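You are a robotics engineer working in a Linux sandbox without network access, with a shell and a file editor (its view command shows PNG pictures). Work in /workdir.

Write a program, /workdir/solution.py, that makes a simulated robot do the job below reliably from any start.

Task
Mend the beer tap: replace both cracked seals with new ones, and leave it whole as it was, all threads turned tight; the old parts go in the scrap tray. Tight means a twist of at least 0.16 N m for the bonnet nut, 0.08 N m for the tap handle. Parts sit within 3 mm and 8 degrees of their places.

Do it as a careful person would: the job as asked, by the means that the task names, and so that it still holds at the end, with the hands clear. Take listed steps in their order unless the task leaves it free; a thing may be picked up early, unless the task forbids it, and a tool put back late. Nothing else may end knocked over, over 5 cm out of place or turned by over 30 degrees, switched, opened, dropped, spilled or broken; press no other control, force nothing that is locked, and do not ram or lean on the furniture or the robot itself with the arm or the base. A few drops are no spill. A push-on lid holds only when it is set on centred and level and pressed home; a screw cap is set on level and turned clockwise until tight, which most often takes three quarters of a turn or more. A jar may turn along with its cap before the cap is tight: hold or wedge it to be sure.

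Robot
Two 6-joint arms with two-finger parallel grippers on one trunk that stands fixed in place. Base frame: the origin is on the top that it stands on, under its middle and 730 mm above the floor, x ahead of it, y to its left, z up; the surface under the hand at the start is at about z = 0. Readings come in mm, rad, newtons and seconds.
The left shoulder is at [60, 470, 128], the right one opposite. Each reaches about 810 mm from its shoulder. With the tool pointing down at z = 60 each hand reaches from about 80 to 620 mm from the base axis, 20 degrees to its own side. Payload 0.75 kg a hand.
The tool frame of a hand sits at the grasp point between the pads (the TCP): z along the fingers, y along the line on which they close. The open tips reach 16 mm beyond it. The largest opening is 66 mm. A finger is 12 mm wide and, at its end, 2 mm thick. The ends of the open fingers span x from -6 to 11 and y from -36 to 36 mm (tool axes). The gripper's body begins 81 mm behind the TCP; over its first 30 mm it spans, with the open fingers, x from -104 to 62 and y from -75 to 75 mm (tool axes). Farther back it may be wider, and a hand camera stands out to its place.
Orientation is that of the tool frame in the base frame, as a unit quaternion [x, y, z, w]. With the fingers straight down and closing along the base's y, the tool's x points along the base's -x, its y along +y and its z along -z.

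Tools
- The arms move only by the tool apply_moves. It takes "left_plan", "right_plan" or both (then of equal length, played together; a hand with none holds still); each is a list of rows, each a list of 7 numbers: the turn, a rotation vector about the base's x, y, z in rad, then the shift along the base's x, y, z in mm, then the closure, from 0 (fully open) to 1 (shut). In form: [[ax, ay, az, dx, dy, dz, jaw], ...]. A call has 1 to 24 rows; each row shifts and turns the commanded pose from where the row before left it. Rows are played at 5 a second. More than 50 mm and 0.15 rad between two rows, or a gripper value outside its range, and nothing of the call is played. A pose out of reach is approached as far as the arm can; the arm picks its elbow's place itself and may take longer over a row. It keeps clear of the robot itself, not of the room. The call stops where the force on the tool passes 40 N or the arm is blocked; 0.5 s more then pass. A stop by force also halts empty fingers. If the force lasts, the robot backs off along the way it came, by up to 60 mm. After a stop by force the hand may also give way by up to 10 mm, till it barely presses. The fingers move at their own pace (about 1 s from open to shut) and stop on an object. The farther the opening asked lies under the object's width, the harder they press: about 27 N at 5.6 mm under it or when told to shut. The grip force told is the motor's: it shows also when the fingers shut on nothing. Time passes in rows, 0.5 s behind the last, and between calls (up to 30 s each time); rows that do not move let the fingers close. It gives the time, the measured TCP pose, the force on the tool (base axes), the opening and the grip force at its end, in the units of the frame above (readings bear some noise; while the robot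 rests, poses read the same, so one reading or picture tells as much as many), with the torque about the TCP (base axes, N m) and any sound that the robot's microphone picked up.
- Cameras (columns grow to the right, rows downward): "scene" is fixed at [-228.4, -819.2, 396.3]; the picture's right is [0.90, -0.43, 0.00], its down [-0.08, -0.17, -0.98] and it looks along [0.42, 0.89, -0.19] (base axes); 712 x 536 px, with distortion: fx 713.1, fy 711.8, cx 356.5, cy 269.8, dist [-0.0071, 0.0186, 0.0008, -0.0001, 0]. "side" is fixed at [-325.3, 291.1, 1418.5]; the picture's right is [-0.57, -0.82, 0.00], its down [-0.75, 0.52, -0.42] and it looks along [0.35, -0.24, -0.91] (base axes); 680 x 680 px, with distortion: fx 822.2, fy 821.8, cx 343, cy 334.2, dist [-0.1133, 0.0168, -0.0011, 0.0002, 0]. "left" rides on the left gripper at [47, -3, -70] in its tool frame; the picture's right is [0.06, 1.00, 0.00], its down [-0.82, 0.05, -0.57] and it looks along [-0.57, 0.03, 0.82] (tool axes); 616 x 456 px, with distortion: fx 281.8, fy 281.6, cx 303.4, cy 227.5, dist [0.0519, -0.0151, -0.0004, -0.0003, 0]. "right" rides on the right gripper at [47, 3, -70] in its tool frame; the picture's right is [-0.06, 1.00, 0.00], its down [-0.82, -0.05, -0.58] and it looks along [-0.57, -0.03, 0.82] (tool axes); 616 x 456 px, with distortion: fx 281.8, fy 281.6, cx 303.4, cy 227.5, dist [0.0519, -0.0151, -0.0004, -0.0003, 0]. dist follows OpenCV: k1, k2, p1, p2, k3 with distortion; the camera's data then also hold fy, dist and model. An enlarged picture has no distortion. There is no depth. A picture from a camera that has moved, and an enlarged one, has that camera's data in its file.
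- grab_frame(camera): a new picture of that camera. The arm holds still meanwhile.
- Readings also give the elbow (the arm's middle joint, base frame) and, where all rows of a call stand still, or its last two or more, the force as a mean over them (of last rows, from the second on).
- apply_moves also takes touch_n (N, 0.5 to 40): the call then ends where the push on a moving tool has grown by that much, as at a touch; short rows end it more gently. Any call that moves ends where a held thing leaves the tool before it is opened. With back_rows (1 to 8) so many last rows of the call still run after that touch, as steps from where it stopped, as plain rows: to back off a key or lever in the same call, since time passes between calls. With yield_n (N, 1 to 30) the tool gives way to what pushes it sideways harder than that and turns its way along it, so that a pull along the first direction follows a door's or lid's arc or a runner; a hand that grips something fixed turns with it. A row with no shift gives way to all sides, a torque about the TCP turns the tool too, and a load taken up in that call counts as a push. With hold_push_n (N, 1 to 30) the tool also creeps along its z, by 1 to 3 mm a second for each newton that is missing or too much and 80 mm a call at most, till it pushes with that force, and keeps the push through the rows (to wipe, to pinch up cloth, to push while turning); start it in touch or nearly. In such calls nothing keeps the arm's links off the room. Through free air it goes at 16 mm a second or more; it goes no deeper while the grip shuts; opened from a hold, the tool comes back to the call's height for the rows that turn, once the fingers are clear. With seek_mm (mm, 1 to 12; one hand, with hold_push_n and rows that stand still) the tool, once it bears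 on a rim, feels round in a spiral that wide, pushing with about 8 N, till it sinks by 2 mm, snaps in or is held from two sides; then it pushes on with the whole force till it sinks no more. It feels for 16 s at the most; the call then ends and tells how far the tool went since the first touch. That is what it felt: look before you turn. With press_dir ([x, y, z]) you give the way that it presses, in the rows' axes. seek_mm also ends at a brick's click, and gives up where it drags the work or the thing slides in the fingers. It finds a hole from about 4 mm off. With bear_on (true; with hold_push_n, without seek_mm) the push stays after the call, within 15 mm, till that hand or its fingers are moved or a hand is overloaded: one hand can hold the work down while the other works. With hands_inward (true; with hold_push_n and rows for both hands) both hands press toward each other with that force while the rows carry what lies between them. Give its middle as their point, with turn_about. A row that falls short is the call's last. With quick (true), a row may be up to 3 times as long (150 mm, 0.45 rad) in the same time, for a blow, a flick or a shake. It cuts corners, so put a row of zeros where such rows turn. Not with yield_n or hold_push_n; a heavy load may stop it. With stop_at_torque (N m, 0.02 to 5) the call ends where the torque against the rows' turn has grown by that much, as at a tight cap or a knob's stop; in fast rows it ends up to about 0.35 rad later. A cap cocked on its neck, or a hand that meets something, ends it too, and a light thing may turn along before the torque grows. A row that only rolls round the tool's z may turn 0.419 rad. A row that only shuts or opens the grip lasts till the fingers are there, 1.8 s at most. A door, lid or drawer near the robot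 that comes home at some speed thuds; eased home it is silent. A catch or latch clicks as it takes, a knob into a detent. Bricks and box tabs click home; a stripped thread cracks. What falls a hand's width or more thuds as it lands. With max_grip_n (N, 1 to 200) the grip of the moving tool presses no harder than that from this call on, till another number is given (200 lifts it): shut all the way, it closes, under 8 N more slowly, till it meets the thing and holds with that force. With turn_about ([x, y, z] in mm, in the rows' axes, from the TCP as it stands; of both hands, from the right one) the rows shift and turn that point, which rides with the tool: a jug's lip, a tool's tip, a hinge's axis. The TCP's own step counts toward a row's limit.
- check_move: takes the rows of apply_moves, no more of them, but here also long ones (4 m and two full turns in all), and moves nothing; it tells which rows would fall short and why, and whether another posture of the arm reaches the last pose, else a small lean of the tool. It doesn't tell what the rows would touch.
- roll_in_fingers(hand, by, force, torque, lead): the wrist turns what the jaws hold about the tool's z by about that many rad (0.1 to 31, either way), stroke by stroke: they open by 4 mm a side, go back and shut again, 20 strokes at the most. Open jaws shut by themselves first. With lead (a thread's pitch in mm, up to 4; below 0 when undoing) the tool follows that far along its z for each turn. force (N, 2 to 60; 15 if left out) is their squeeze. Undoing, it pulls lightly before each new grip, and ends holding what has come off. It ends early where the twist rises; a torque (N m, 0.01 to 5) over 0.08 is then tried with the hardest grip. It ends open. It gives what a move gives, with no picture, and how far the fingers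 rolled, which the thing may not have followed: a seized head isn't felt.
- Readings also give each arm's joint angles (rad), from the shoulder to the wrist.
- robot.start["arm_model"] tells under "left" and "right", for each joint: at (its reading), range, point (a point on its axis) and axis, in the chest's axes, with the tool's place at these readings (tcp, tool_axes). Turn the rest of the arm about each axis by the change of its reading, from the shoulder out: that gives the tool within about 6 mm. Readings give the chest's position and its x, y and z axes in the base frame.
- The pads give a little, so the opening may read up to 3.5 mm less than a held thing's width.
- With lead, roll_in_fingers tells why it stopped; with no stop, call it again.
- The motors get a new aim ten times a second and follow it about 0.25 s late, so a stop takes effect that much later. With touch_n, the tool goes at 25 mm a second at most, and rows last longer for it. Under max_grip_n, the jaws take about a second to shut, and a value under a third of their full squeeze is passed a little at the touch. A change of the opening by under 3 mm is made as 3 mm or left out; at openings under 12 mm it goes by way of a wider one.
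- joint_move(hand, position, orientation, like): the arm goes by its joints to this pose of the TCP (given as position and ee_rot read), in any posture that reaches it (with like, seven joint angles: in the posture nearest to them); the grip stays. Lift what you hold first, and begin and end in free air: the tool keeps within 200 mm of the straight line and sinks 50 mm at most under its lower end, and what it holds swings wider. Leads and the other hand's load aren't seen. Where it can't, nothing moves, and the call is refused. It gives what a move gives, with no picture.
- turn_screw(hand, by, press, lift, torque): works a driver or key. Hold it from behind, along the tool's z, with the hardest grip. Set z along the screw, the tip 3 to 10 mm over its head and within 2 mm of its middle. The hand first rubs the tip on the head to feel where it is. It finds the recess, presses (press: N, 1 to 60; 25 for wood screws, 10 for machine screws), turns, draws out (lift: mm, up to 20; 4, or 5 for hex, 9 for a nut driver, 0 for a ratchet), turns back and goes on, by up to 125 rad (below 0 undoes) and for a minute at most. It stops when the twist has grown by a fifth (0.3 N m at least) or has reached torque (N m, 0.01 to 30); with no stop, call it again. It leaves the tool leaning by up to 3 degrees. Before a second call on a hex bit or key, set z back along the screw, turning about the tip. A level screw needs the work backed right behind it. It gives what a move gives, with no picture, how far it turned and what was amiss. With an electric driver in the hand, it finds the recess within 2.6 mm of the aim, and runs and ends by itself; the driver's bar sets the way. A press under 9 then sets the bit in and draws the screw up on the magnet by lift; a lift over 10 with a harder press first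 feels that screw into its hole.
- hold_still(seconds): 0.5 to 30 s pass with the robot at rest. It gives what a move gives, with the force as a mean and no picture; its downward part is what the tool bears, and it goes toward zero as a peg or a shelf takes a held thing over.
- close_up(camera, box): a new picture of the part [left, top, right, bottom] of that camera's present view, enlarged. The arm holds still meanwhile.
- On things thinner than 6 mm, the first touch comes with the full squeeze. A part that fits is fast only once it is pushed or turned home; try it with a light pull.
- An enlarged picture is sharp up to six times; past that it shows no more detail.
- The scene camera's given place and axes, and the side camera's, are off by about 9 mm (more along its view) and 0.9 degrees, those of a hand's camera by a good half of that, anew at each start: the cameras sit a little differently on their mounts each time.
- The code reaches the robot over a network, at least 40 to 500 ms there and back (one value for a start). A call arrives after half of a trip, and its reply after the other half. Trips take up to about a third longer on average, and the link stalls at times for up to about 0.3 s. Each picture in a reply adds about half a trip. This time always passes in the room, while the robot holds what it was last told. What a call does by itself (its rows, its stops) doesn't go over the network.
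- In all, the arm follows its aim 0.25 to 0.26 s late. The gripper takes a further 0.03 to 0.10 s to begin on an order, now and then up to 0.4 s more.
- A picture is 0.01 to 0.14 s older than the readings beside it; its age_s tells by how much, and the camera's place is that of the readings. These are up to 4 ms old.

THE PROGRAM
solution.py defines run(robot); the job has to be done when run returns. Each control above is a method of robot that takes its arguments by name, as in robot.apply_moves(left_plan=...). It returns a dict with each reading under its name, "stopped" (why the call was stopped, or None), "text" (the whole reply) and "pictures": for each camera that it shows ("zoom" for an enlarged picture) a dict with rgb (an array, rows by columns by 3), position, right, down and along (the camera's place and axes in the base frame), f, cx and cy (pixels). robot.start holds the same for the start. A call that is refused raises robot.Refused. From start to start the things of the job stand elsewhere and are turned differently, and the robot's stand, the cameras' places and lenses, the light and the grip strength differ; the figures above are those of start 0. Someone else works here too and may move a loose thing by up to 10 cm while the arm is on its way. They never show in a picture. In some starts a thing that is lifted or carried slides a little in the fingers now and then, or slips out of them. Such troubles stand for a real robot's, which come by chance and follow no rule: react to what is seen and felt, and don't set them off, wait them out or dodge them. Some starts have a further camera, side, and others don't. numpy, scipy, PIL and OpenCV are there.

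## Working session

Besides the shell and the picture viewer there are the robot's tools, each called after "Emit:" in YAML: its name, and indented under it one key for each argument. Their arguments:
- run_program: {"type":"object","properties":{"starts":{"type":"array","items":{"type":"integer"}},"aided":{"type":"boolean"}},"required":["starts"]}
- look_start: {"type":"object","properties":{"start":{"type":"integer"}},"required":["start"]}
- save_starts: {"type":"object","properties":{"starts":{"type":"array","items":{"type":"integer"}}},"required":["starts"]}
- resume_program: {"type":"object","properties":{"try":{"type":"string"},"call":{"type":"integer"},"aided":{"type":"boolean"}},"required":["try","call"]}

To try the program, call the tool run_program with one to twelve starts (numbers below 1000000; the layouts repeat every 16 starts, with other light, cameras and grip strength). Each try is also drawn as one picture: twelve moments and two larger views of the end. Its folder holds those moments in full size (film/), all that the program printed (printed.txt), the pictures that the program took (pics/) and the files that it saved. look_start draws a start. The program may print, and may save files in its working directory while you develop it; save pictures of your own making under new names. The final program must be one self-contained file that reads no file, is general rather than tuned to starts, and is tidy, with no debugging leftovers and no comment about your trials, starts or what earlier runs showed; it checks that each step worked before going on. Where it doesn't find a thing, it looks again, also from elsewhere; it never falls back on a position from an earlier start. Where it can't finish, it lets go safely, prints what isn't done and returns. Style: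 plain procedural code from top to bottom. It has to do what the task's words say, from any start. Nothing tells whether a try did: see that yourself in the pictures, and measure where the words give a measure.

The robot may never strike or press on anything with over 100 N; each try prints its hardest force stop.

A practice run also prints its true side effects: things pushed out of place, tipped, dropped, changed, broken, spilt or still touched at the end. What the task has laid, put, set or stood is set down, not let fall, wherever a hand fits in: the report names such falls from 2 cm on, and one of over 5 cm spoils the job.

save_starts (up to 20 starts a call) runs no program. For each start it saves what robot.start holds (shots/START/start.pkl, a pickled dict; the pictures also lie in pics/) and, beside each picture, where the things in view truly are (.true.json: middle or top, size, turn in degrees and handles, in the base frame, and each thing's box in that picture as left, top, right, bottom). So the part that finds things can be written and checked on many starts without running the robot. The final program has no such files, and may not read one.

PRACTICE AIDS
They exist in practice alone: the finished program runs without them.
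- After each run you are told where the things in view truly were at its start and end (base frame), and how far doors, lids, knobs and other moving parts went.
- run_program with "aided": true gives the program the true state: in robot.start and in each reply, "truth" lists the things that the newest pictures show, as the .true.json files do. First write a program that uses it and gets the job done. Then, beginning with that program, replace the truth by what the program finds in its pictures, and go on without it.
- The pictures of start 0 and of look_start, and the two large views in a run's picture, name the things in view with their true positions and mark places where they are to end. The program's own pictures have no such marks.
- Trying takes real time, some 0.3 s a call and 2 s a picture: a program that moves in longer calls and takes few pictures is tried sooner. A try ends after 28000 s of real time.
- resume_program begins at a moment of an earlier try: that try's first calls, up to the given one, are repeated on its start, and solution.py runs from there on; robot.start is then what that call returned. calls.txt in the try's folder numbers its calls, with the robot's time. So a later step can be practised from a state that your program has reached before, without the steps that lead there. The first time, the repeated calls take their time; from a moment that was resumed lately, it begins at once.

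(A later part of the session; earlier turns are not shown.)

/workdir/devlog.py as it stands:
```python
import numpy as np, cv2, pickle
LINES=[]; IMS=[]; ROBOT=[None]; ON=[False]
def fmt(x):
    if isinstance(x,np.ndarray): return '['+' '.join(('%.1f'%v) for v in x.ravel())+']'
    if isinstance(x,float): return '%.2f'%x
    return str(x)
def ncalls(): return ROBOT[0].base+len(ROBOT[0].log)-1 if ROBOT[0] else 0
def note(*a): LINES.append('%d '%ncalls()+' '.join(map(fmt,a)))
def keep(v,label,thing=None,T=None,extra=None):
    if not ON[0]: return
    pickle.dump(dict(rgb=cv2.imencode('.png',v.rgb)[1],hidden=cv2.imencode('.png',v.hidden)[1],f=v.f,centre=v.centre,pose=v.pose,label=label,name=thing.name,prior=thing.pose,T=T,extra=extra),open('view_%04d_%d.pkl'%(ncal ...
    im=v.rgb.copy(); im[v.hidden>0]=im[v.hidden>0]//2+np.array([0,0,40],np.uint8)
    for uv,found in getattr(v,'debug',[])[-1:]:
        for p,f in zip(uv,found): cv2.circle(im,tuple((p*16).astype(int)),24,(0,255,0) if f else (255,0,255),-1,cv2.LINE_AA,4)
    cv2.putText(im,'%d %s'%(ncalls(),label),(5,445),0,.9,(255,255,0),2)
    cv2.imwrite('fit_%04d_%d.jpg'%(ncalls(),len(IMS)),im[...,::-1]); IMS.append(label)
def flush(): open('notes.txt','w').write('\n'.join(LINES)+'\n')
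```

```bash
cd /workdir; cat src/a_geom.py src/b_things.py
```

```text
"""Mend the beer tap: strip it, scrap both cracked seals, fit the new ones and screw it together again.

Everything is located with the hand cameras by fitting edge models to their pictures. The tap is fixed,
so each sight of it also tells how far a hand truly is from where its motors read it.
Lengths are in mm, angles in rad; poses are 4 x 4 matrices.
"""
from types import SimpleNamespace

import cv2
import numpy as np
from scipy.spatial.transform import Rotation
from devlog import note, keep  # DEV


class Trouble(Exception):
    """A step could not be done."""


# ---------------------------------------------------------------- geometry
X, Y, Z = np.eye(3)


def rot(v):
    return Rotation.from_rotvec(v).as_matrix()


def rotvec(R):
    return Rotation.from_matrix(R).as_rotvec()


def frame(p=(0, 0, 0), R=np.eye(3)):
    T = np.eye(4)
    T[:3, :3], T[:3, 3] = R, p
    return T


def inv(T):
    return frame(-T[:3, :3].T @ T[:3, 3], T[:3, :3].T)


def carry(T, points):
    return np.asarray(points, float) @ T[:3, :3].T + T[:3, 3]


def norm(v):
    return np.linalg.norm(v, axis=-1)


def unit(v):
    v = np.asarray(v, float)
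    return v / (norm(v)[..., None] + 1e-12)


def wrap(angle):
    return (angle + np.pi) % (2 * np.pi) - np.pi


def turn_between(a, b):
    """Rotation vector of the shortest turn that takes direction a to direction b."""
    axis = np.cross(a, b)
    return unit(axis) * np.arctan2(norm(axis), np.dot(a, b))


def on_table(x, y, yaw=0.0, z=0.0):
    return frame([x, y, z], rot(yaw * Z))


def raised(T, height):
    return frame(height * Z) @ T


def tilt_of(T):
    return norm(turn_between(Z, T[:3, 2]))


def heading(T):
    return np.arctan2(T[1, 0], T[0, 0])


def tool_pose(point, yaw, lean=(0, 0, 0)):
    """The tool pointing down, turned by yaw about the vertical and then leant by a rotation vector."""
    return frame(point, rot(lean) @ rot(yaw * Z) @ np.diag([-1.0, 1, -1]))


# ---------------------------------------------------------------- the things and their edges
ANY, GREY, DARK, RED = range(4)
NO = None
NECK_TOP = 88.5


def line(a, b, out, kind, n):
    """Edge samples as rows: point, tangent, direction away from the thing, kind."""
    a, b = np.array(a, float), np.array(b, float)
    t = (np.arange(n)[:, None] + 0.5) / n
    return np.hstack([a + t * (b - a), np.tile([*unit(b - a), *out, kind], (n, 1))])


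def circle(centre, radius, kind, n, sign=1):
    a = (np.arange(n) + 0.5) * 2 * np.pi / n
    radial = np.column_stack([np.cos(a), np.sin(a), 0 * a])
    return np.column_stack([centre + radius * radial, np.cross(Z, radial), sign * radial, np.full(n, kind)])


def rectangle(x0, x1, y, z, kind, step):
    nx, ny = int((x1 - x0) / step) + 2, int(2 * y / step) + 2
    return np.vstack([line((x0, -y, z), (x1, -y, z), -Y, kind, nx), line((x0, y, z), (x1, y, z), Y, kind, nx),
                      line((x0, -y, z), (x0, y, z), -X, kind, ny), line((x1, -y, z), (x1, y, z), X, kind, ny)])


def carry_edges(T, edges):
    return np.hstack([carry(T, edges[:, :3]), edges[:, 3:6] @ T[:3, :3].T, edges[:, 6:9] @ T[:3, :3].T, edges[:, 9:]])


def lathe_edges(profile, eye):
    """Rims and outlines of a turned shape. Profile rows, outside up and inside down: radius, height, kind of rim, kind of outline."""
    rows = [np.zeros((0, 10))]
    top = max(range(len(profile)), key=lambda i: profile[i][1])
    for i, (r, z, rim, outline) in enumerate(profile):
        if rim is not None:
            rows.append(circle(z * Z, r, rim, int(16 + 2.5 * r), 1 if i <= top else -1))
        if outline is not None:
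            r2, z2 = profile[i + 1][:2]
            spread = np.arccos(np.clip((r + (r2 - r) / (z2 - z) * (eye[2] - z)) / norm(eye[:2]), -1, 1))
            for a in np.arctan2(eye[1], eye[0]) + np.array([-spread, spread]) if spread else ():
                radial = np.array([np.cos(a), np.sin(a), 0])
                rows.append(line(r * radial + z * Z, r2 * radial + z2 * Z, radial, outline, int(3 + abs(z2 - z) / 2.5)))
    return np.vstack(rows)


def in_lathe(profile, points):
    r, z = norm(points[..., :2]), points[..., 2]
    inside = np.zeros(r.shape, bool)
    for a, b in zip(profile, profile[1:] + profile[:1]):
        if a[1] != b[1]:
            inside ^= ((a[1] > z) != (b[1] > z)) & (r < a[0] + (z - a[1]) * (b[0] - a[0]) / (b[1] - a[1]))
    return inside


def box_distance(box, points):
    beyond = np.maximum(box[0] - points, points - box[1])
    return norm(np.maximum(beyond, 0)) + np.minimum(beyond.max(-1), 0)


def corners(box):
    return np.array([[x, y, z] for x in box[:, 0] for y in box[:, 1] for z in box[:, 2]])


class Thing(SimpleNamespace):
    """A record that equals only itself."""
    __eq__, __ne__ = object.__eq__, object.__ne__


def make(name, pose, lathes=(), blocks=(), lines=np.zeros((0, 10)), **facts):
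    """A thing of turned shapes (profile, pose), blocks (lowest and highest corner) and further edges."""
    blocks = [np.array(block, float) for block in blocks]
    bounds = list(blocks)
    for profile, T in lathes:
        r, z = np.array([row[:2] for row in profile]).T
        ends = carry(T, corners(np.array([[-r.max(), -r.max(), z.min()], [r.max(), r.max(), z.max()]])))
        bounds.append(np.array([ends.min(0), ends.max(0)]))
    return Thing(name=name, pose=pose, lathes=lathes, blocks=blocks, lines=lines, bounds=bounds, **facts)


def make_tap(pose):
    """Plate, bracket and body. Its frame: on the table under the neck, x toward the bracket."""
    body = [(0, -55, NO, NO), (19.75, -55, NO, NO), (19.75, -53, NO, ANY), (19.75, -37, NO, NO), (12.4, -37, NO, ANY), (12.4, -20, NO, NO),
            (14.9, -14, NO, ANY), (14.9, 25.8, NO, ANY), (8.9, 34, NO, NO), (0, 34, NO, NO)]
    neck = [(0, 55, NO, NO), (13.5, 55, NO, NO), (13.5, 70, NO, ANY), (13.5, NECK_TOP, ANY, NO), (7.2, NECK_TOP, NO, NO), (7.2, 92.5, NO, NO),
            (6.2, 92.5, ANY, NO), (6.2, 70, NO, NO), (0, 70, NO, NO)]
    screws = [circle(np.array([x, y, 7.7]), 3.8, ANY, 12) for x in (-22, 71.8) for y in (-46.9, 46.9)]
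    return make("tap", pose, [(body, frame(54 * Z, rot(-np.pi / 2 * Y))), (neck, frame())],
                [[(-35, -59, 0), (85, 59, 5.5)], [(56.4, -28.6, 0), (62.6, 28.6, 82.8)], [(-66, -9, 15), (-38, 9, 64)]],
                np.vstack([rectangle(-35.5, 85.2, 59.8, 6.2, GREY, 4), rectangle(55.9, 63.1, 29.1, 83.3, ANY, 2.5), *screws]))


def make_part(name, pose, profile, **facts):
    """A turned part, its frame at the middle of the face it rests on. On the tap that face is seat mm above the table.

    It is gripped hold mm above that face, where it is width wide, by the point pad of the tool, with a force of squeeze.
    """
    return make(name, pose, [(profile, frame())], **facts)


def make_handle(pose):
    dome = [(7.6 + 6.7 * np.cos(a), 62.6 + 6.7 * np.sin(a), NO, DARK) for a in np.radians([-5, 10, 20, 27, 32, 36, 40, 44, 49, 55])]
    profile = [(0, 0, NO, NO), (10.45, 0, ANY, ANY), (10.45, 11.4, ANY, NO), (9.83, 11.41, NO, DARK), *dome, (9.5, 69.3, NO, NO), (0, 69.3, NO, NO)]
    return make_part("tap handle", pose, profile, seat=140.7, hold=57, pad=(0, 0, 0), width=27.5, squeeze=20, pitch=1.25, thread=5.5)


def make_nut(pose):
    profile = [(18.88, 0, ANY, ANY), (18.88, 34.4, ANY, NO), (13.84, 39.4, ANY, NO), (5.62, 39.4, ANY, NO), (5.62, 0, NO, NO)]
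    return make_part("bonnet nut", pose, profile, seat=84.1, hold=26, pad=(0, 0, 0), width=37.8, squeeze=30, pitch=1.5, thread=5.2)


def make_lever(pose):
    profile = [(0, -27, NO, NO), (3, -27, NO, NO), (3, 0, NO, NO), (9, 0, NO, NO), (11.5, 3, NO, NO), (11.5, 7, ANY, NO), (9.8, 10, ANY, NO),
               (7.2, 10, NO, NO), (7.2, 14, NO, NO), (4, 20, NO, ANY), (4, 48.7, NO, NO), (2.9, 50, ANY, NO), (0, 50, NO, NO)]
    return make_part("lever", pose, profile, seat=NECK_TOP + 10, hold=38, pad=(1.5, 0, 0), width=8, squeeze=20)


def make_seal(name, pose, kind):
    profile = [(12.5, 0.6, kind, kind), (12.5, 9.4, kind, NO), (11.8, 10, NO, NO), (8.8, 10, NO, NO), (8.3, 9.4, ANY, NO), (8.3, 0.6, kind, NO)]
    return make_part(name, pose, profile, seat=None, hold=5, pad=(2.9, 0, 13), width=25, squeeze=3)


def make_tray(pose):
    walls = [[(-65, -50, 0), (-62, 50, 25)], [(62, -50, 0), (65, 50, 25)], [(-65, -50, 0), (65, -47, 25)], [(-65, 47, 0), (65, 50, 25)]]
    return make("scrap tray", pose, blocks=walls + [[(-65, -50, 0), (65, 50, 0.5)]])


def make_block(pose):
    return make("spares block", pose, blocks=[[(-60, -33, 0), (60, 33, 15)], [(-38, -8, 0), (38, 8, 28)]])


def make_leaflet(pose):
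    """Its frame: at the middle of its lower edge, x into its face, z up along the face."""
    return make("leaflet", pose, blocks=[[(0, -212, 0), (120, 212, 330)]])


def make_robot():
    """The camera mast and the feet of the arms."""
    return make("robot", frame(), blocks=[[(-45, -45, 0), (45, 45, 50)], [(-36, -36, 0), (36, 36, 110)], [(-150, -25, 0), (15, 25, 500)],
                                          [(-140, 370, 0), (160, 570, 130)], [(-140, -570, 0), (160, -370, 130)]])


def make_gripper(pose):
    return make("gripper", pose, blocks=[[(-31, -56, -80), (31, 56, 16)], [(-112, -78, -260), (72, 78, -70)]])


def finger_edges(gap):
    """The edges of both fingers that a hand's own camera sees, in the tool frame."""
    edges = []
    for side in (-1, 1):
        near, far, outer, heel, far_heel = (np.array([[7.4, -0.07, 16.05], [-1.96, -0.04, 15.8], [7.86, 1.66, 16], [13.8, 14.9, -14],
                                                      [-12.82, 2.96, -14]]) + Y * gap / 2) * [1, side, 1]
        edges += [line(near + 0.1 * (far - near), far + 0.1 * (near - far), Z, DARK, 16), line(outer + 0.04 * (heel - outer), heel, X, DARK, 30),
                  line(far + 0.04 * (far_heel - far), far_heel, -side * Y, DARK, 30)]
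    return np.vstack(edges)


def finger_points(gap, side):
    """Points on one finger's surface, from its tip to near its root, in the tool frame."""
    sections = np.array([[16, -2, 8, 0, 2], [-14, -13.5, 14, 0, 15], [-45, -31, 29, 0, 23], [-62, -28, 26, 0, 23]])
    points = []
    for z in (16, 10, 3, -5, -14, -24, -34, -45, -62):
        x0, x1, y0, y1 = (np.interp(-z, -sections[:, 0], column) for column in sections.T[1:])
        points += [(x, side * (gap / 2 + y), z) for x in (x0, (x0 + x1) / 2, x1) for y in (y0, y1)]
    return np.array(points)


def gripper_points(gap):
    """Points on the fingers, the rail, both cameras and the wrist, in the tool frame."""
    def lattice(xs, ys, zs):
        return np.array([(x, y, z) for x in xs for y in ys for z in zs], float)
    return np.vstack([finger_points(gap, 1), finger_points(gap, -1),
                      lattice((-33, 0, 33), (-78, -52, -26, 26, 52, 78), (-80, -112)), lattice((45, 72), (-12, 12), (-70, -96)),
                      lattice((-55, -84, -112), (-22, 0, 22), (-105, -150)), lattice((-40, 40), (-40, 40), (-150, -200))])
```

```bash
cd /workdir; cat src/c_edges.py src/d_arm.py
```

```text
# ---------------------------------------------------------------- fitting edges to a picture
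def pixels(view, points):
    cam = carry(inv(view.pose), points)
    return view.f * cam[..., :2] / np.maximum(cam[..., 2:], 1.0) + view.centre


def in_view(view, uv, margin=4):
    h, w = view.hidden.shape
    u, v = uv[..., 0], uv[..., 1]
    return (u > margin) & (u < w - margin) & (v > margin) & (v < h - margin) & (
        view.hidden[np.clip(v, 0, h - 1).astype(int), np.clip(u, 0, w - 1).astype(int)] == 0)


def sample(image, uv):
    return cv2.remap(image, uv.astype(np.float32), None, cv2.INTER_LINEAR, borderMode=cv2.BORDER_REPLICATE)


def response(change, kind):
    """How much a change of the channels, going outward, looks like an edge of each kind."""
    return np.choose(kind.astype(int), [norm(change), change[..., 1], change[..., 0], -change[..., 2]])


def place_edges(view, edges):
    """Pixels and outward normals of edge samples."""
    uv = pixels(view, edges[:, :3])
    normal = unit(pixels(view, edges[:, :3] + 0.2 * edges[:, 3:6]) - uv)[:, ::-1] * [1, -1]
    outward = pixels(view, edges[:, :3] + 0.2 * edges[:, 6:9]) - uv
    return uv, normal * np.where(np.sum(normal * outward, 1) < 0, -1, 1)[:, None]


def is_inside(thing, points):
    points = carry(inv(thing.pose), points)
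    return np.any([in_lathe(profile, carry(inv(T), points)) for profile, T in thing.lathes]
                  + [np.all((points > block[0]) & (points < block[1]), -1) for block in thing.blocks], 0)


def seen_edges(view, thing, others=()):
    """The edge samples of a thing, in its frame, that neither it nor one of the others hides."""
    eye = view.pose[:3, 3]
    edges = np.vstack([thing.lines] + [carry_edges(T, lathe_edges(profile, carry(inv(thing.pose @ T), eye))) for profile, T in thing.lathes])
    points = carry(thing.pose, edges[:, :3] + 0.3 * edges[:, 6:9])[:, None]
    steps = np.r_[1:20, 20:220:3][:, None] * unit(eye - points)
    edges[(edges[:, 9] >= DARK) & is_inside(thing, points - steps[:, :30]).any(1), 9] = ANY
    return edges[~np.any([is_inside(solid, points + steps) for solid in [thing, *others]], (0, 2))]


def search_edges(view, uv, normal, kind, reach):
    """Offset along its normal to the likeliest edge near each sample, and that edge's strength."""
    s = np.arange(-np.ceil(2 * reach) - 2, np.ceil(2 * reach) + 3)
    profile = np.mean([sample(view.channels, (uv + side * normal[:, ::-1] * [1, -1])[:, None] + s[:, None] * normal[:, None])
                       for side in (-1.5, 0, 1.5)], 0)
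    e = response(profile[:, 2:] - profile[:, :-2], kind[:, None])
    left, mid, right, s = e[:, :-2], e[:, 1:-1], e[:, 2:], s[2:-2]
    merit = np.where((mid > left) & (mid >= right), np.sqrt(np.clip(mid, 0, 0.5)), 0) * np.exp(-0.5 * (s / reach) ** 2)
    rows, best = np.arange(len(uv)), merit.argmax(1)
    left, mid, right = left[rows, best], mid[rows, best], right[rows, best]
    offset = s[best] + np.clip(0.5 * (left - right) / np.minimum(left - 2 * mid + right, -1e-6), -0.5, 0.5)
    return offset, np.where(merit.max(1) > 0, mid, 0)


def edge_scores(view, uv, normal, kind, width):
    """How well each set of edge samples (first axis) lies on edges of the picture, from 0 to 1."""
    soft = cv2.GaussianBlur(view.channels, (0, 0), 0.6 * width)
    change = sample(soft, uv + width * normal) - sample(soft, uv - width * normal)
    return np.mean(np.clip(response(change, kind) / 0.25, -0.3, 1) * in_view(view, uv, 0), -1)


def slide_edges(view, T, edges, reach):
    """Shift the pose T across the view, by up to reach mm, to where its edges match best."""
    edges = carry_edges(T, edges)
    scale = view.f / carry(inv(view.pose), edges[:, :3])[:, 2].mean()
    uv, normal = place_edges(view, edges)
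    step = max(1.5, reach * scale / 20)
    steps = np.arange(-(reach * scale // step), reach * scale // step + 1) * step
    grid = np.stack(np.meshgrid(steps, steps), -1).reshape(-1, 2)
    score = edge_scores(view, uv + grid[:, None], normal, edges[:, 9], step) * (1 - 0.1 * (norm(grid) / (reach * scale)) ** 2)
    return frame(view.pose[:3, :2] @ grid[score.argmax()] / scale) @ T


def fit_edges(view, T, edges, prior, spread, pivot, reaches=(12, 8, 5, 3, 2, 1.5)):
    """Refine the pose T till the edges lie on the picture's. Returns it, the share of the edges that were found, and their number.

    spread is how far the pose may lie from prior: turns about pivot (rad), then shifts (mm), in the thing's axes.
    """
    pivot, weight = np.asarray(pivot, float), 1 / np.asarray(spread, float) ** 2
    for reach in reaches:
        uv, normal = place_edges(view, carry_edges(T, edges))
        seen = in_view(view, uv)
        if seen.sum() < 15:
            return prior, 0.0, 0
        points, normal = edges[seen, :3], normal[seen]
        offset, strength = search_edges(view, uv[seen], normal, edges[seen, 9], reach)
        target = uv[seen] + offset[:, None] * normal
        trust = np.clip((strength - 0.03) / 0.12, 0, 1)
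        for _ in range(4):
            C = inv(view.pose) @ T
            cam = carry(C, points)
            error = np.sum((target - pixels(view, carry(T, points))) * normal, 1)
            pull = view.f / cam[:, 2:] * np.column_stack([normal, -np.sum(normal * cam[:, :2], 1) / cam[:, 2]]) @ C[:3, :3]
            J = np.hstack([np.cross(points - pivot, pull), pull])
            w = trust / (1 + (error / (0.4 * reach + 0.2)) ** 2) ** 2 / (0.5 * reach + 1.5) ** 2
            D = inv(prior) @ T
            off = np.r_[rotvec(D[:3, :3]), carry(D, pivot) - pivot]
            step = np.linalg.solve(J.T @ (w[:, None] * J) + np.diag(weight), J.T @ (w * error) - weight * off)
            T = T @ frame(pivot + step[3:] - rot(step[:3]) @ pivot, rot(step[:3]))
    found = (np.abs(error) < 1.5) & (strength > 0.06)
    view.debug = getattr(view, "debug", []) + [(pixels(view, carry(T, points)), found)]  # DEV
    return T, found.mean(), int(found.sum())


# ---------------------------------------------------------------- arms
UPPER_ARM, FOREARM, WRIST = 305.94, 300.0, 199.7
WIDEST = 66.0
MOST_LAG = np.array([4, 4, 6, 0.02, 0.02, 0.02])


def make_hand(robot, name, side):
    """A hand's true pose is the read one, shifted and twisted. Its command runs ahead of the read one by lag."""
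    lens = robot.start["pictures"][name]
    return SimpleNamespace(name=name, side=side, shoulder=np.array([60, side * 470.0, 128]), shift=np.zeros(3), twist=np.eye(3),
                           lag=np.zeros(6), jaw=0.0, held=None, grip=None, f=lens["f"], centre=np.array([lens["cx"], lens["cy"]]),
                           size=np.array(lens["rgb"].shape[1::-1]), gains=None, given_mount=None, mount=None)


def joints_for(hand, T):
    """Waist, shoulder, elbow, forearm roll, wrist pitch and wrist roll that put the tool at T."""
    w = T[:3, 3] - WRIST * T[:3, 2] - hand.shoulder
    waist = np.arctan2(w[1], w[0])
    elbow = np.arccos(np.clip((w @ w - UPPER_ARM ** 2 - FOREARM ** 2) / (2 * UPPER_ARM * FOREARM), -1, 1))
    shoulder = np.arctan2(norm(w[:2]), w[2]) - np.arctan2(FOREARM * np.sin(elbow), UPPER_ARM + FOREARM * np.cos(elbow))
    M = (rot(waist * Z) @ rot((shoulder + elbow) * Y)).T @ T[:3, :3]
    return np.array([waist, shoulder, elbow, np.arctan2(M[1, 2], M[0, 2]), np.arccos(M[2, 2]), np.arctan2(M[2, 1], -M[2, 0])])


def pose_for(hand, q):
    upper = rot(q[0] * Z) @ rot(q[1] * Y)
    fore = upper @ rot(q[2] * Y)
    R = fore @ rot(q[3] * Z) @ rot(q[4] * Y) @ rot(q[5] * Z)
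    return frame(hand.shoulder + UPPER_ARM * upper[:, 2] + FOREARM * fore[:, 2] + WRIST * R[:, 2], R)


def true_pose(hand):
    return frame(hand.read[:3, 3] + hand.shift, hand.twist @ hand.read[:3, :3])


def as_read(hand, T):
    return frame(T[:3, 3] - hand.shift, hand.twist.T @ T[:3, :3])


def in_reach(hand, T, elbow=0.3):
    q = joints_for(hand, as_read(hand, T))
    return elbow < q[2] < 2.6 and 0.5 < q[4] < 2.12 and abs(q[5]) < 2.95


def lean_and_yaw(hand, T):
    """Split a tool orientation as tool_pose builds it, with the yaw that keeps the wrist inside its range."""
    lean = turn_between(-Z, T[:3, 2])
    y = rot(-lean) @ T[:3, 1]
    middle = joints_for(hand, T)[0]
    return lean, middle + wrap(np.arctan2(-y[0], y[1]) - middle)


def poses_between(hand, a, b, stride):
    """Poses along the straight way from a to b, the last one being b."""
    (lean_a, yaw_a), (lean_b, yaw_b) = lean_and_yaw(hand, a), lean_and_yaw(hand, b)
    turn = norm(lean_b - lean_a) + abs(yaw_b - yaw_a)
    n = int(max(norm(b[:3, 3] - a[:3, 3]) / stride, turn / 0.14)) + 1
    return [tool_pose(a[:3, 3] + t * (b[:3, 3] - a[:3, 3]), yaw_a + t * (yaw_b - yaw_a), lean_a + t * (lean_b - lean_a))
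            for t in np.arange(1, n + 1) / n]


def take_readings(job, reply):
    for hand in job.hands:
        hand.read = frame(reply[hand.name + "_position"], Rotation.from_quat(reply[hand.name + "_ee_rot"]).as_matrix())
        hand.gap = reply[hand.name + "_finger_gap"]
        hand.moment = np.array(reply[hand.name + "_moment"])
        if reply.get("stopped"):
            hand.aim = hand.read


def play(job, hand, aims, **options):
    """Command these poses one after the other. Returns why the arm was stopped, or None."""
    for first in range(0, len(aims), 24):
        rows, last = [], hand.aim
        for aim in aims[first:first + 24]:
            rows.append([*rotvec(aim[:3, :3] @ last[:3, :3].T).tolist(), *(aim[:3, 3] - last[:3, 3]).tolist(), float(hand.jaw)])
            last = aim
        reply = job.robot.apply_moves(**{hand.name + "_plan": rows}, **options)
        hand.aim = last
        take_readings(job, reply)
        if hand.held:
            hand.held.pose = true_pose(hand) @ inv(hand.grip)
        if reply["stopped"]:
            note("STOP", hand.name, reply["stopped"])  # DEV
            return reply["stopped"]
    return None


def aim_for(hand, T):
    return frame(T[:3, 3] - hand.shift + hand.lag[:3], rot(hand.lag[3:]) @ hand.twist.T @ T[:3, :3])


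def steer(job, hand, targets, stride=40, **options):
    """Go along straight lines through true poses, and come to rest."""
    aims = [hand.aim]
    for target in targets:
        aims += poses_between(hand, aims[-1], aim_for(hand, target), stride)
    return play(job, hand, aims[1:] + aims[-1:], **options)


def settle(job, hand, target, tip=0.0, within=0.6):
    """Come down on a pose in free air, again and again, till the point that lies tip along the tool's z is right over its place.

    Friction lets the joints stick anywhere near their aim: each approach shakes them loose, and its miss corrects the next.
    """
    outward = unit([*(target[:2, 3] - hand.shoulder[:2]), 0])
    above = raised(target, 10) @ frame(R=rot(target[:3, :3].T @ (0.02 * outward)))
    for attempt in range(12):
        steer(job, hand, [above, above, target], 5)
        now = true_pose(hand)
        hand.lag = np.clip(hand.lag + 0.5 * np.r_[target[:3, 3] - now[:3, 3], rotvec(target[:3, :3] @ now[:3, :3].T)], -MOST_LAG, MOST_LAG)
        miss = carry(target, tip * Z) - carry(now, tip * Z)
        if max(norm(miss[:2]), abs(miss[2]) / 2.5) < within * (1 + attempt / 12):
            break
    note("   settled", attempt, miss, np.degrees(rotvec(target[:3, :3] @ now[:3, :3].T)))  # DEV


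def open_jaws(job, hand, gap):
    hand.jaw, hand.held = 1 - min(gap / WIDEST, 1), None
    play(job, hand, [hand.aim] * 2)


def shut_jaws(job, hand, squeeze):
    hand.jaw = 1.0
    for _ in range(6):
        before = hand.gap
        play(job, hand, [hand.aim] * 2, max_grip_n=squeeze)
        if before - hand.gap < 0.4:
            break


def swing_to(job, hand, target):
    """A move by the joints, after which the commanded pose is known exactly."""
    aim = aim_for(hand, target)
    take_readings(job, job.robot.joint_move(hand=hand.name, position=aim[:3, 3].tolist(),
                                            orientation=Rotation.from_matrix(aim[:3, :3]).as_quat().tolist()))
    hand.aim = aim
```

```bash
cd /workdir; cat src/e_see.py
```

```text
# ---------------------------------------------------------------- seeing
TABLE_COLOUR = np.array([165, 135, 95])


def cover(view, points, margin):
    """Mark what lies behind these points as hidden."""
    hull = cv2.convexHull(pixels(view, points).astype(np.int32))
    cv2.fillConvexPoly(view.hidden, hull, 1)
    cv2.polylines(view.hidden, [hull], True, 1, int(2 * margin * view.f / 100) + 1)


def cover_fingers(view, hand):
    for side in (-1, 1):
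        cover(view, carry(true_pose(hand), finger_points(hand.gap, side)), 0.5)


def table_colour(rgb):
    """The commonest warm hue in the part of a hand's picture that its fingers leave free."""
    colours = cv2.GaussianBlur(rgb, (0, 0), 2)[:len(rgb) // 3:3, ::3].reshape(-1, 3) + 1.0
    hues = np.log(colours[:, :2] / colours[:, 2:])
    hue = np.median(hues[(hues[:, 0] > 0.25) & (hues[:, 0] < 1.1) & (colours[:, 0] > 50)], 0)
    return np.median(colours[norm(hues - hue) < 0.15], 0)


def take_view(job, hand, points=None, margin=12):
    """A picture from a hand's camera, enlarged around some points. Its channels are brightness, warmth and redness."""
    middle, half = hand.size / 2, hand.size / 2
    if points is not None:
        uv = pixels(SimpleNamespace(pose=true_pose(hand) @ hand.mount, f=hand.f, centre=hand.centre), points)
        low, high = np.clip(uv.min(0) - margin, 0, hand.size), np.clip(uv.max(0) + margin, 0, hand.size)
        half = half * np.clip(np.max((high - low) / hand.size), 0.2, 1)
        middle = np.clip((low + high) / 2, half, hand.size - half)
    pic = job.robot.close_up(camera=hand.name, box=[int(v) for v in (*(middle - half), *(middle + half))])["pictures"]["zoom"]
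    return as_view(hand, pic)


def as_view(hand, pic):
    u, _, vt = np.linalg.svd(np.column_stack([pic["right"], pic["down"], pic["along"]]))
    given = frame(pic["position"], u @ vt)
    if hand.mount is None:
        hand.mount = hand.given_mount = inv(hand.read) @ given
        hand.gains = TABLE_COLOUR / table_colour(pic["rgb"])
    hand.read = given @ inv(hand.given_mount)
    r, g, b = cv2.split(cv2.GaussianBlur((pic["rgb"] * hand.gains).astype(np.float32), (0, 0), 0.8))
    view = SimpleNamespace(pose=true_pose(hand) @ hand.mount, f=pic["f"], centre=np.array([pic["cx"], pic["cy"]]),
                           channels=cv2.merge([(r + g + b) / 280, 2 * (r - b) / (r + b + 30), 2 * (r - g) / (r + g + 30)]),
                           hidden=np.zeros(r.shape, np.uint8), hand=hand, read=hand.read)
    cover_fingers(view, hand)
    if hand.held:
        hand.held.pose = true_pose(hand) @ inv(hand.grip)
    view.rgb = np.clip(pic["rgb"] * hand.gains, 0, 255).astype(np.uint8)  # DEV
    return view


def calibrate_camera(job, hand):
    """Find how the camera truly sits on its hand, from the open fingers in its picture."""
    view, tool = take_view(job, hand), true_pose(hand)
    view.hidden[:] = 0
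    edges = finger_edges(hand.gap)
    T, share, _ = fit_edges(view, slide_edges(view, tool, edges, 11), edges, tool, [0.008] * 3 + [5] * 3, hand.mount[:3, 3],
                            (25, 16, 10, 6, 4, 2, 1.5, 1.5))
    if share > 0.6:
        hand.mount = inv(T) @ view.pose
    return share


def outline_points(thing):
    return carry(thing.pose, np.vstack([corners(box) for box in thing.bounds]))


def shaded(view, things):
    """The same view with these things hidden."""
    view = SimpleNamespace(**{**vars(view), "hidden": view.hidden.copy()})
    for thing in things:
        for box in thing.bounds:
            cover(view, carry(thing.pose, corners(box)), 1.5)
    return view


def assembly(pose, parts):
    """The tap as one thing with these parts in their seats."""
    tap = make_tap(pose)
    return make("tap", pose, tap.lathes + [(part.lathes[0][0], frame(part.seat * Z)) for part in parts], tap.blocks, tap.lines)


def fit_thing(view, thing, others, spread, pivot, slide):
    """Fit a thing's edges to a view, from where it is thought to be. Returns its pose, and the share and number of edges found."""
    moved = Thing(**vars(thing))
    edges = seen_edges(view, moved, others)
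    if len(edges) < 15:
        return thing.pose, 0.0, 0
    start = slide_edges(view, thing.pose, edges, slide)
    moved.pose = fit_edges(view, start, edges, thing.pose, spread, pivot, (20, 12, 8, 5)[slide < 10:])[0]
    return fit_edges(view, moved.pose, seen_edges(view, moved, others), thing.pose, spread, pivot, (5, 3, 2, 1.5))


def correct_by_tap(job, view, loose=1.0):
    """Learn from the tap in a view where that camera, and so its hand, truly is. Tells whether the tap was seen."""
    tcp = (inv(job.tap.pose) @ view.pose @ inv(view.hand.mount))[:3, 3]
    T, share, count = fit_thing(view, assembly(job.tap.pose, job.fitted), [part for part in job.parts if part not in job.fitted],
                                loose * np.array([0.015] * 3 + [3] * 3), tcp, 8 * loose)
    keep(view, "tap %.2f %d" % (share, count), assembly(job.tap.pose, job.fitted), T, [p.name for p in job.fitted])  # DEV
    note("   tap", view.hand.name, round(share, 2), count, carry(job.tap.pose @ inv(T), carry(job.tap.pose, tcp)) - carry(job.tap.pose, tcp), np.degrees(rotvec(job.tap.pose[:3, :3] @ T[:3, :3].T)))  # DEV
    if share < 0.7 or count < 60:
        return False
    adopt(view, job.tap.pose @ inv(T) @ view.pose)
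    return True


def sight_tap(job, hand):
    """Correct a hand's pose by the tap, if its camera has enough of the tap before it."""
    tap = assembly(job.tap.pose, job.fitted)
    blind = SimpleNamespace(pose=true_pose(hand) @ hand.mount, f=hand.f, centre=hand.centre, hidden=np.zeros(hand.size[::-1], np.uint8))
    cover_fingers(blind, hand)
    points = carry(tap.pose, seen_edges(blind, tap)[:, :3])
    points = points[in_view(blind, pixels(blind, points))]
    if len(points) < 100:
        return False
    view = take_view(job, hand, points)
    return correct_by_tap(job, view) or correct_by_tap(job, view, 3)


def fit_part(job, view, part, start, spread):
    """Fit a part that lies within about spread of the pose start. Returns its pose and the share of its edges that were found."""
    others = [job.tap] + [other for other in job.parts if other is not part]
    T, share, count = fit_thing(view, Thing(**{**vars(part), "pose": start}), others, spread, part.hold * Z, 2.5 * max(spread))
    return T, share * (count >= 20)


def play_of(tilt, shift):
    return [tilt, tilt, 0.001, shift, shift, shift]


def sight_part(job, hand, part, spread, spin=0.0):
    """Take a close look at a part where it is thought to be, and correct its pose. Tells whether it is there."""
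    view = take_view(job, hand, outline_points(part), 8 + 6 * max(spread))
    T, share = fit_part(job, view, part, part.pose @ frame(R=rot(spin * Z)), spread)
    keep(view, "%s %.2f" % (part.name, share), part, T)  # DEV
    note("   part", part.name, round(share, 2), T[:3, 3] - part.pose[:3, 3], np.degrees(turn_between(part.pose[:3, 2], T[:3, 2])))  # DEV
    if share > 0.5:
        part.pose = T @ frame(R=rot(-spin * Z))
    return share > 0.5


def clasp(hand, part):
    """Note that the hand now holds this part. The pads have drawn it into the plane between them."""
    P = inv(true_pose(hand)) @ part.pose
    R = rot(turn_between(P[:3, 2], P[:3, 2] * [1, 0, 1])) @ P[:3, :3]
    hand.held, hand.grip = part, inv(frame(carry(P, part.hold * Z) * [1, 0, 1], R) @ frame(-part.hold * Z))


def sight_held(job, hand):
    """Correct how the held part sits in the fingers, which let it slide and swivel only along their faces. Tells whether it is there."""
    hand.held.pose = true_pose(hand) @ inv(hand.grip)
    spin = np.arctan2(-hand.grip[0, 1], hand.grip[1, 1])
    seen = sight_part(job, hand, hand.held, [0.008, 0.03, 0.001, 1.2, 0.4, 2], spin)
    hand.grip = inv(hand.held.pose) @ true_pose(hand)
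    note("   in hand", inv(hand.grip)[:3, 3], np.degrees(turn_between(-Z, inv(hand.grip)[:3, 2])))  # DEV
    return seen


def sight_loose_seal(job, hand, seal):
    """Find a red seal near where it is thought to be, however it lies. Tells whether it is there."""
    middle = carry(seal.pose, 5 * Z)
    view = take_view(job, hand, middle + corners(np.array([[-35, -35, -5], [35, 35, 10]])))
    spots = [spot for spot in red_spots([view]) if norm(spot - middle) < 45 and all(
        norm(spot - other.pose[:3, 3]) > 15 for other in job.new if other is not seal)]
    if not spots:
        return False
    uv = pixels(view, min(spots, key=lambda spot: norm(spot - middle)))
    ways = [(0, 0, 5), (0, 0, 13)] + [(0.55, yaw, 11) for yaw in np.arange(8) * np.pi / 4] + [(np.pi / 2, yaw, 12.5) for yaw in np.arange(6) * np.pi / 6]
    fits = [fit_part(job, view, seal, frame(on_plane(view, uv, z), rot(yaw * Z) @ rot(tilt * Y)) @ frame(-5 * Z), play_of(0.2, 4))
            for tilt, yaw, z in ways]
    T, share = max(fits, key=lambda fit: fit[1] - 0.03 * tilt_of(fit[0]))
    fit_part(job, view, seal, T, play_of(0.01, 0.2)); keep(view, "loose %.2f" % share, seal, T)  # DEV
    note("   loose", round(share, 2), T[:3, 3], round(np.degrees(tilt_of(T))), np.round([f[1] for f in fits], 1))  # DEV
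    if share > 0.6:
        seal.pose = T
    return share > 0.6


# ---------------------------------------------------------------- the table from above
CELL = 2.5
TABLE = np.stack(np.meshgrid(np.arange(-120, 560, CELL), np.arange(-480, 480, CELL), [0], indexing="ij"), -1)[:, :, 0]


def from_above(view, height):
    """A view's channels on a level plane, their change along x and y, and where that plane is seen."""
    points = TABLE + height * Z
    uv = pixels(view, points)
    seen = in_view(view, uv, 1) & (carry(inv(view.pose), points)[..., 2] > 30)
    flat = cv2.GaussianBlur(sample(view.channels, uv), (0, 0), 0.8)
    return flat, 4 * np.array(np.gradient(flat, axis=(0, 1))), cv2.erode(seen.astype(np.uint8), np.ones((5, 5))) > 0


def find_outline(views, edges, yaws):
    """The place and turn on the table at which a level outline of straight edges fits the views best, and how well."""
    maps = [from_above(view, edges[0, 2]) for view in views]
    slope = sum(change * seen[..., None] for _, change, seen in maps) / np.maximum(sum(seen for _, _, seen in maps), 1)[..., None]
    size = int(norm(edges[:, :2]).max() / CELL) + 2
    best = (frame(), -1.0)
    for yaw in yaws:
        turned, score = carry_edges(on_table(0, 0, yaw), edges), 0
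        for out in np.unique(turned[:, 6:], axis=0):
            kernel = np.zeros((2 * size + 1,) * 2, np.float32)
            cells = np.round(turned[np.all(turned[:, 6:] == out, 1), :2] / CELL).astype(int) + size
            np.add.at(kernel, tuple(cells.T), 1 / len(edges))
            evidence = np.clip(response(out[0] * slope[0] + out[1] * slope[1], out[3]) / 0.25, -0.3, 1)
            score = score + cv2.filter2D(evidence.astype(np.float32), -1, kernel, borderType=cv2.BORDER_CONSTANT)
        if score.max() > best[1]:
            best = on_table(*TABLE.reshape(-1, 3)[score.argmax(), :2], yaw), score.max()
    return best


def find_tap(job, views):
    """Find the tap in views that were taken before anything was known, and correct their poses by it. Tells whether it was found."""
    sightings = []
    for view in views:
        plate, score = find_outline([view], rectangle(-60, 60, 60, 6, GREY, CELL), np.radians(np.arange(0, 90, 5)))
        if score > 0.35:
            fits = [fit_thing(view, assembly(plate @ on_table(0, 0, yaw) @ frame(-25 * X), job.fitted), [], [0.06] * 3 + [15] * 3, 25 * X, 10)
                    for yaw in np.arange(4) * np.pi / 2]
            T, share, count = max(fits, key=lambda fit: fit[1] * fit[2])
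            view.q = share, count, score, [round(f[1], 2) for f in fits]  # DEV
            if share > 0.75 and count > 100 and tilt_of(T) < 0.15:
                sightings.append((count, view, inv(T) @ view.pose))
    if not sightings:
        return False
    best = max(sightings, key=lambda sighting: sighting[0])
    sightings = [s for s in sightings if abs(heading(s[1].pose @ inv(s[2]) @ best[2] @ inv(best[1].pose))) < 0.3]
    marks = [[0, 0, 0], [40, 0, 0], [0, 40, 0]]
    seen = np.vstack([carry(camera @ inv(view.hand.mount), marks) for _, view, camera in sightings]) @ [1, 1j, 0]
    read = np.vstack([carry(view.read, marks) for _, view, _ in sightings]) @ [1, 1j, 0]
    yaw = np.angle(np.vdot(seen - seen.mean(), read - read.mean()))
    place = read.mean() - np.exp(1j * yaw) * seen.mean()
    job.tap = make_tap(on_table(place.real, place.imag, yaw))
    for _, view, camera in sorted(sightings, key=lambda sighting: sighting[0]):
        adopt(view, job.tap.pose @ camera)
    return True


def adopt(view, camera):
    """Take this as the true pose of the view's camera, and learn from it how its hand's readings err."""
    tool = camera @ inv(view.hand.mount)
    view.pose, view.hand.shift, view.hand.twist = camera, tool[:3, 3] - view.read[:3, 3], tool[:3, :3] @ view.read[:3, :3].T


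def find_tray(views):
    pose, score = find_outline(views, rectangle(-65, 65, 50, 24, RED, CELL), np.radians(np.arange(0, 180, 5)))
    return pose if score > 0.45 else None


def on_plane(view, uv, height):
    ray = view.pose[:3, :3] @ [*((uv - view.centre) / view.f), 1]
    return view.pose[:3, 3] + ray * (height - view.pose[2, 3]) / min(ray[2], -0.05)


def red_spots(views):
    """Places on the table where something red shows, the largest first."""
    spots = []
    for view in views:
        warmth, redness = view.channels[..., 1], view.channels[..., 2]
        red = (redness > 0.55) & (redness > 0.7 * warmth) & (view.hidden == 0)
        _, _, stats, centres = cv2.connectedComponentsWithStats(cv2.morphologyEx(red.astype(np.uint8), cv2.MORPH_CLOSE, np.ones((5, 5))))
        for area, uv in zip(stats[1:, cv2.CC_STAT_AREA], centres[1:]):
            point = on_plane(view, uv, 7)
            area = area * (carry(inv(view.pose), point)[2] / view.f) ** 2
            if 40 < area < 1500 and np.all((point > TABLE[0, 0])[:2] & (point < TABLE[-1, -1])[:2]):
                spots.append((area, point))
    places = []
    for _, point in sorted(spots, key=lambda spot: -spot[0]):
        if all(norm(point - place) > 23 for place in places):
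            places.append(point)
    return places


def bare_table(views):
    """For each cell of the table, how far around it bare table has been seen."""
    bare = np.zeros(TABLE.shape[:2], bool)
    for view in views:
        flat, change, seen = from_above(view, 0)
        bare |= seen & (np.abs(flat[..., 1] - 0.5) < 0.25) & (flat[..., 0] > 0.45) & (norm(norm(change).T).T < 0.22)
    return CELL * cv2.distanceTransform(bare.astype(np.uint8), cv2.DIST_L2, 5)


def map_table(job, views):
    """Place the leaflet, the tray and the block, and note where the table is bare. Returns where the new seals may lie."""
    clear = [shaded(view, [job.tap] + job.parts) for view in views]
    edge, score = find_outline(clear, line((0, -210, 2), (0, 210, 2), -X, GREY, 168), np.radians(np.arange(-45, 46, 1.5)))
    job.dbg = [score]  # DEV
    if score > 0.3:
        job.leaflet.pose = edge @ frame(R=rot(0.63 * Y))
    tray = find_tray([shaded(view, [job.leaflet]) for view in views])
    if tray is not None:
        job.tray.pose = tray
    clear = [shaded(view, [job.leaflet, job.tray, job.robot_body]) for view in clear]
    block, score = find_outline(clear, rectangle(-60, 60, 32.5, 15, ANY, CELL), np.radians(np.arange(0, 180, 5)))
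    job.dbg += [score]  # DEV
    if score > 0.3:
        job.block.pose = block
    job.bare = bare_table(clear)
    return red_spots([shaded(view, [job.leaflet]) for view in views])
```

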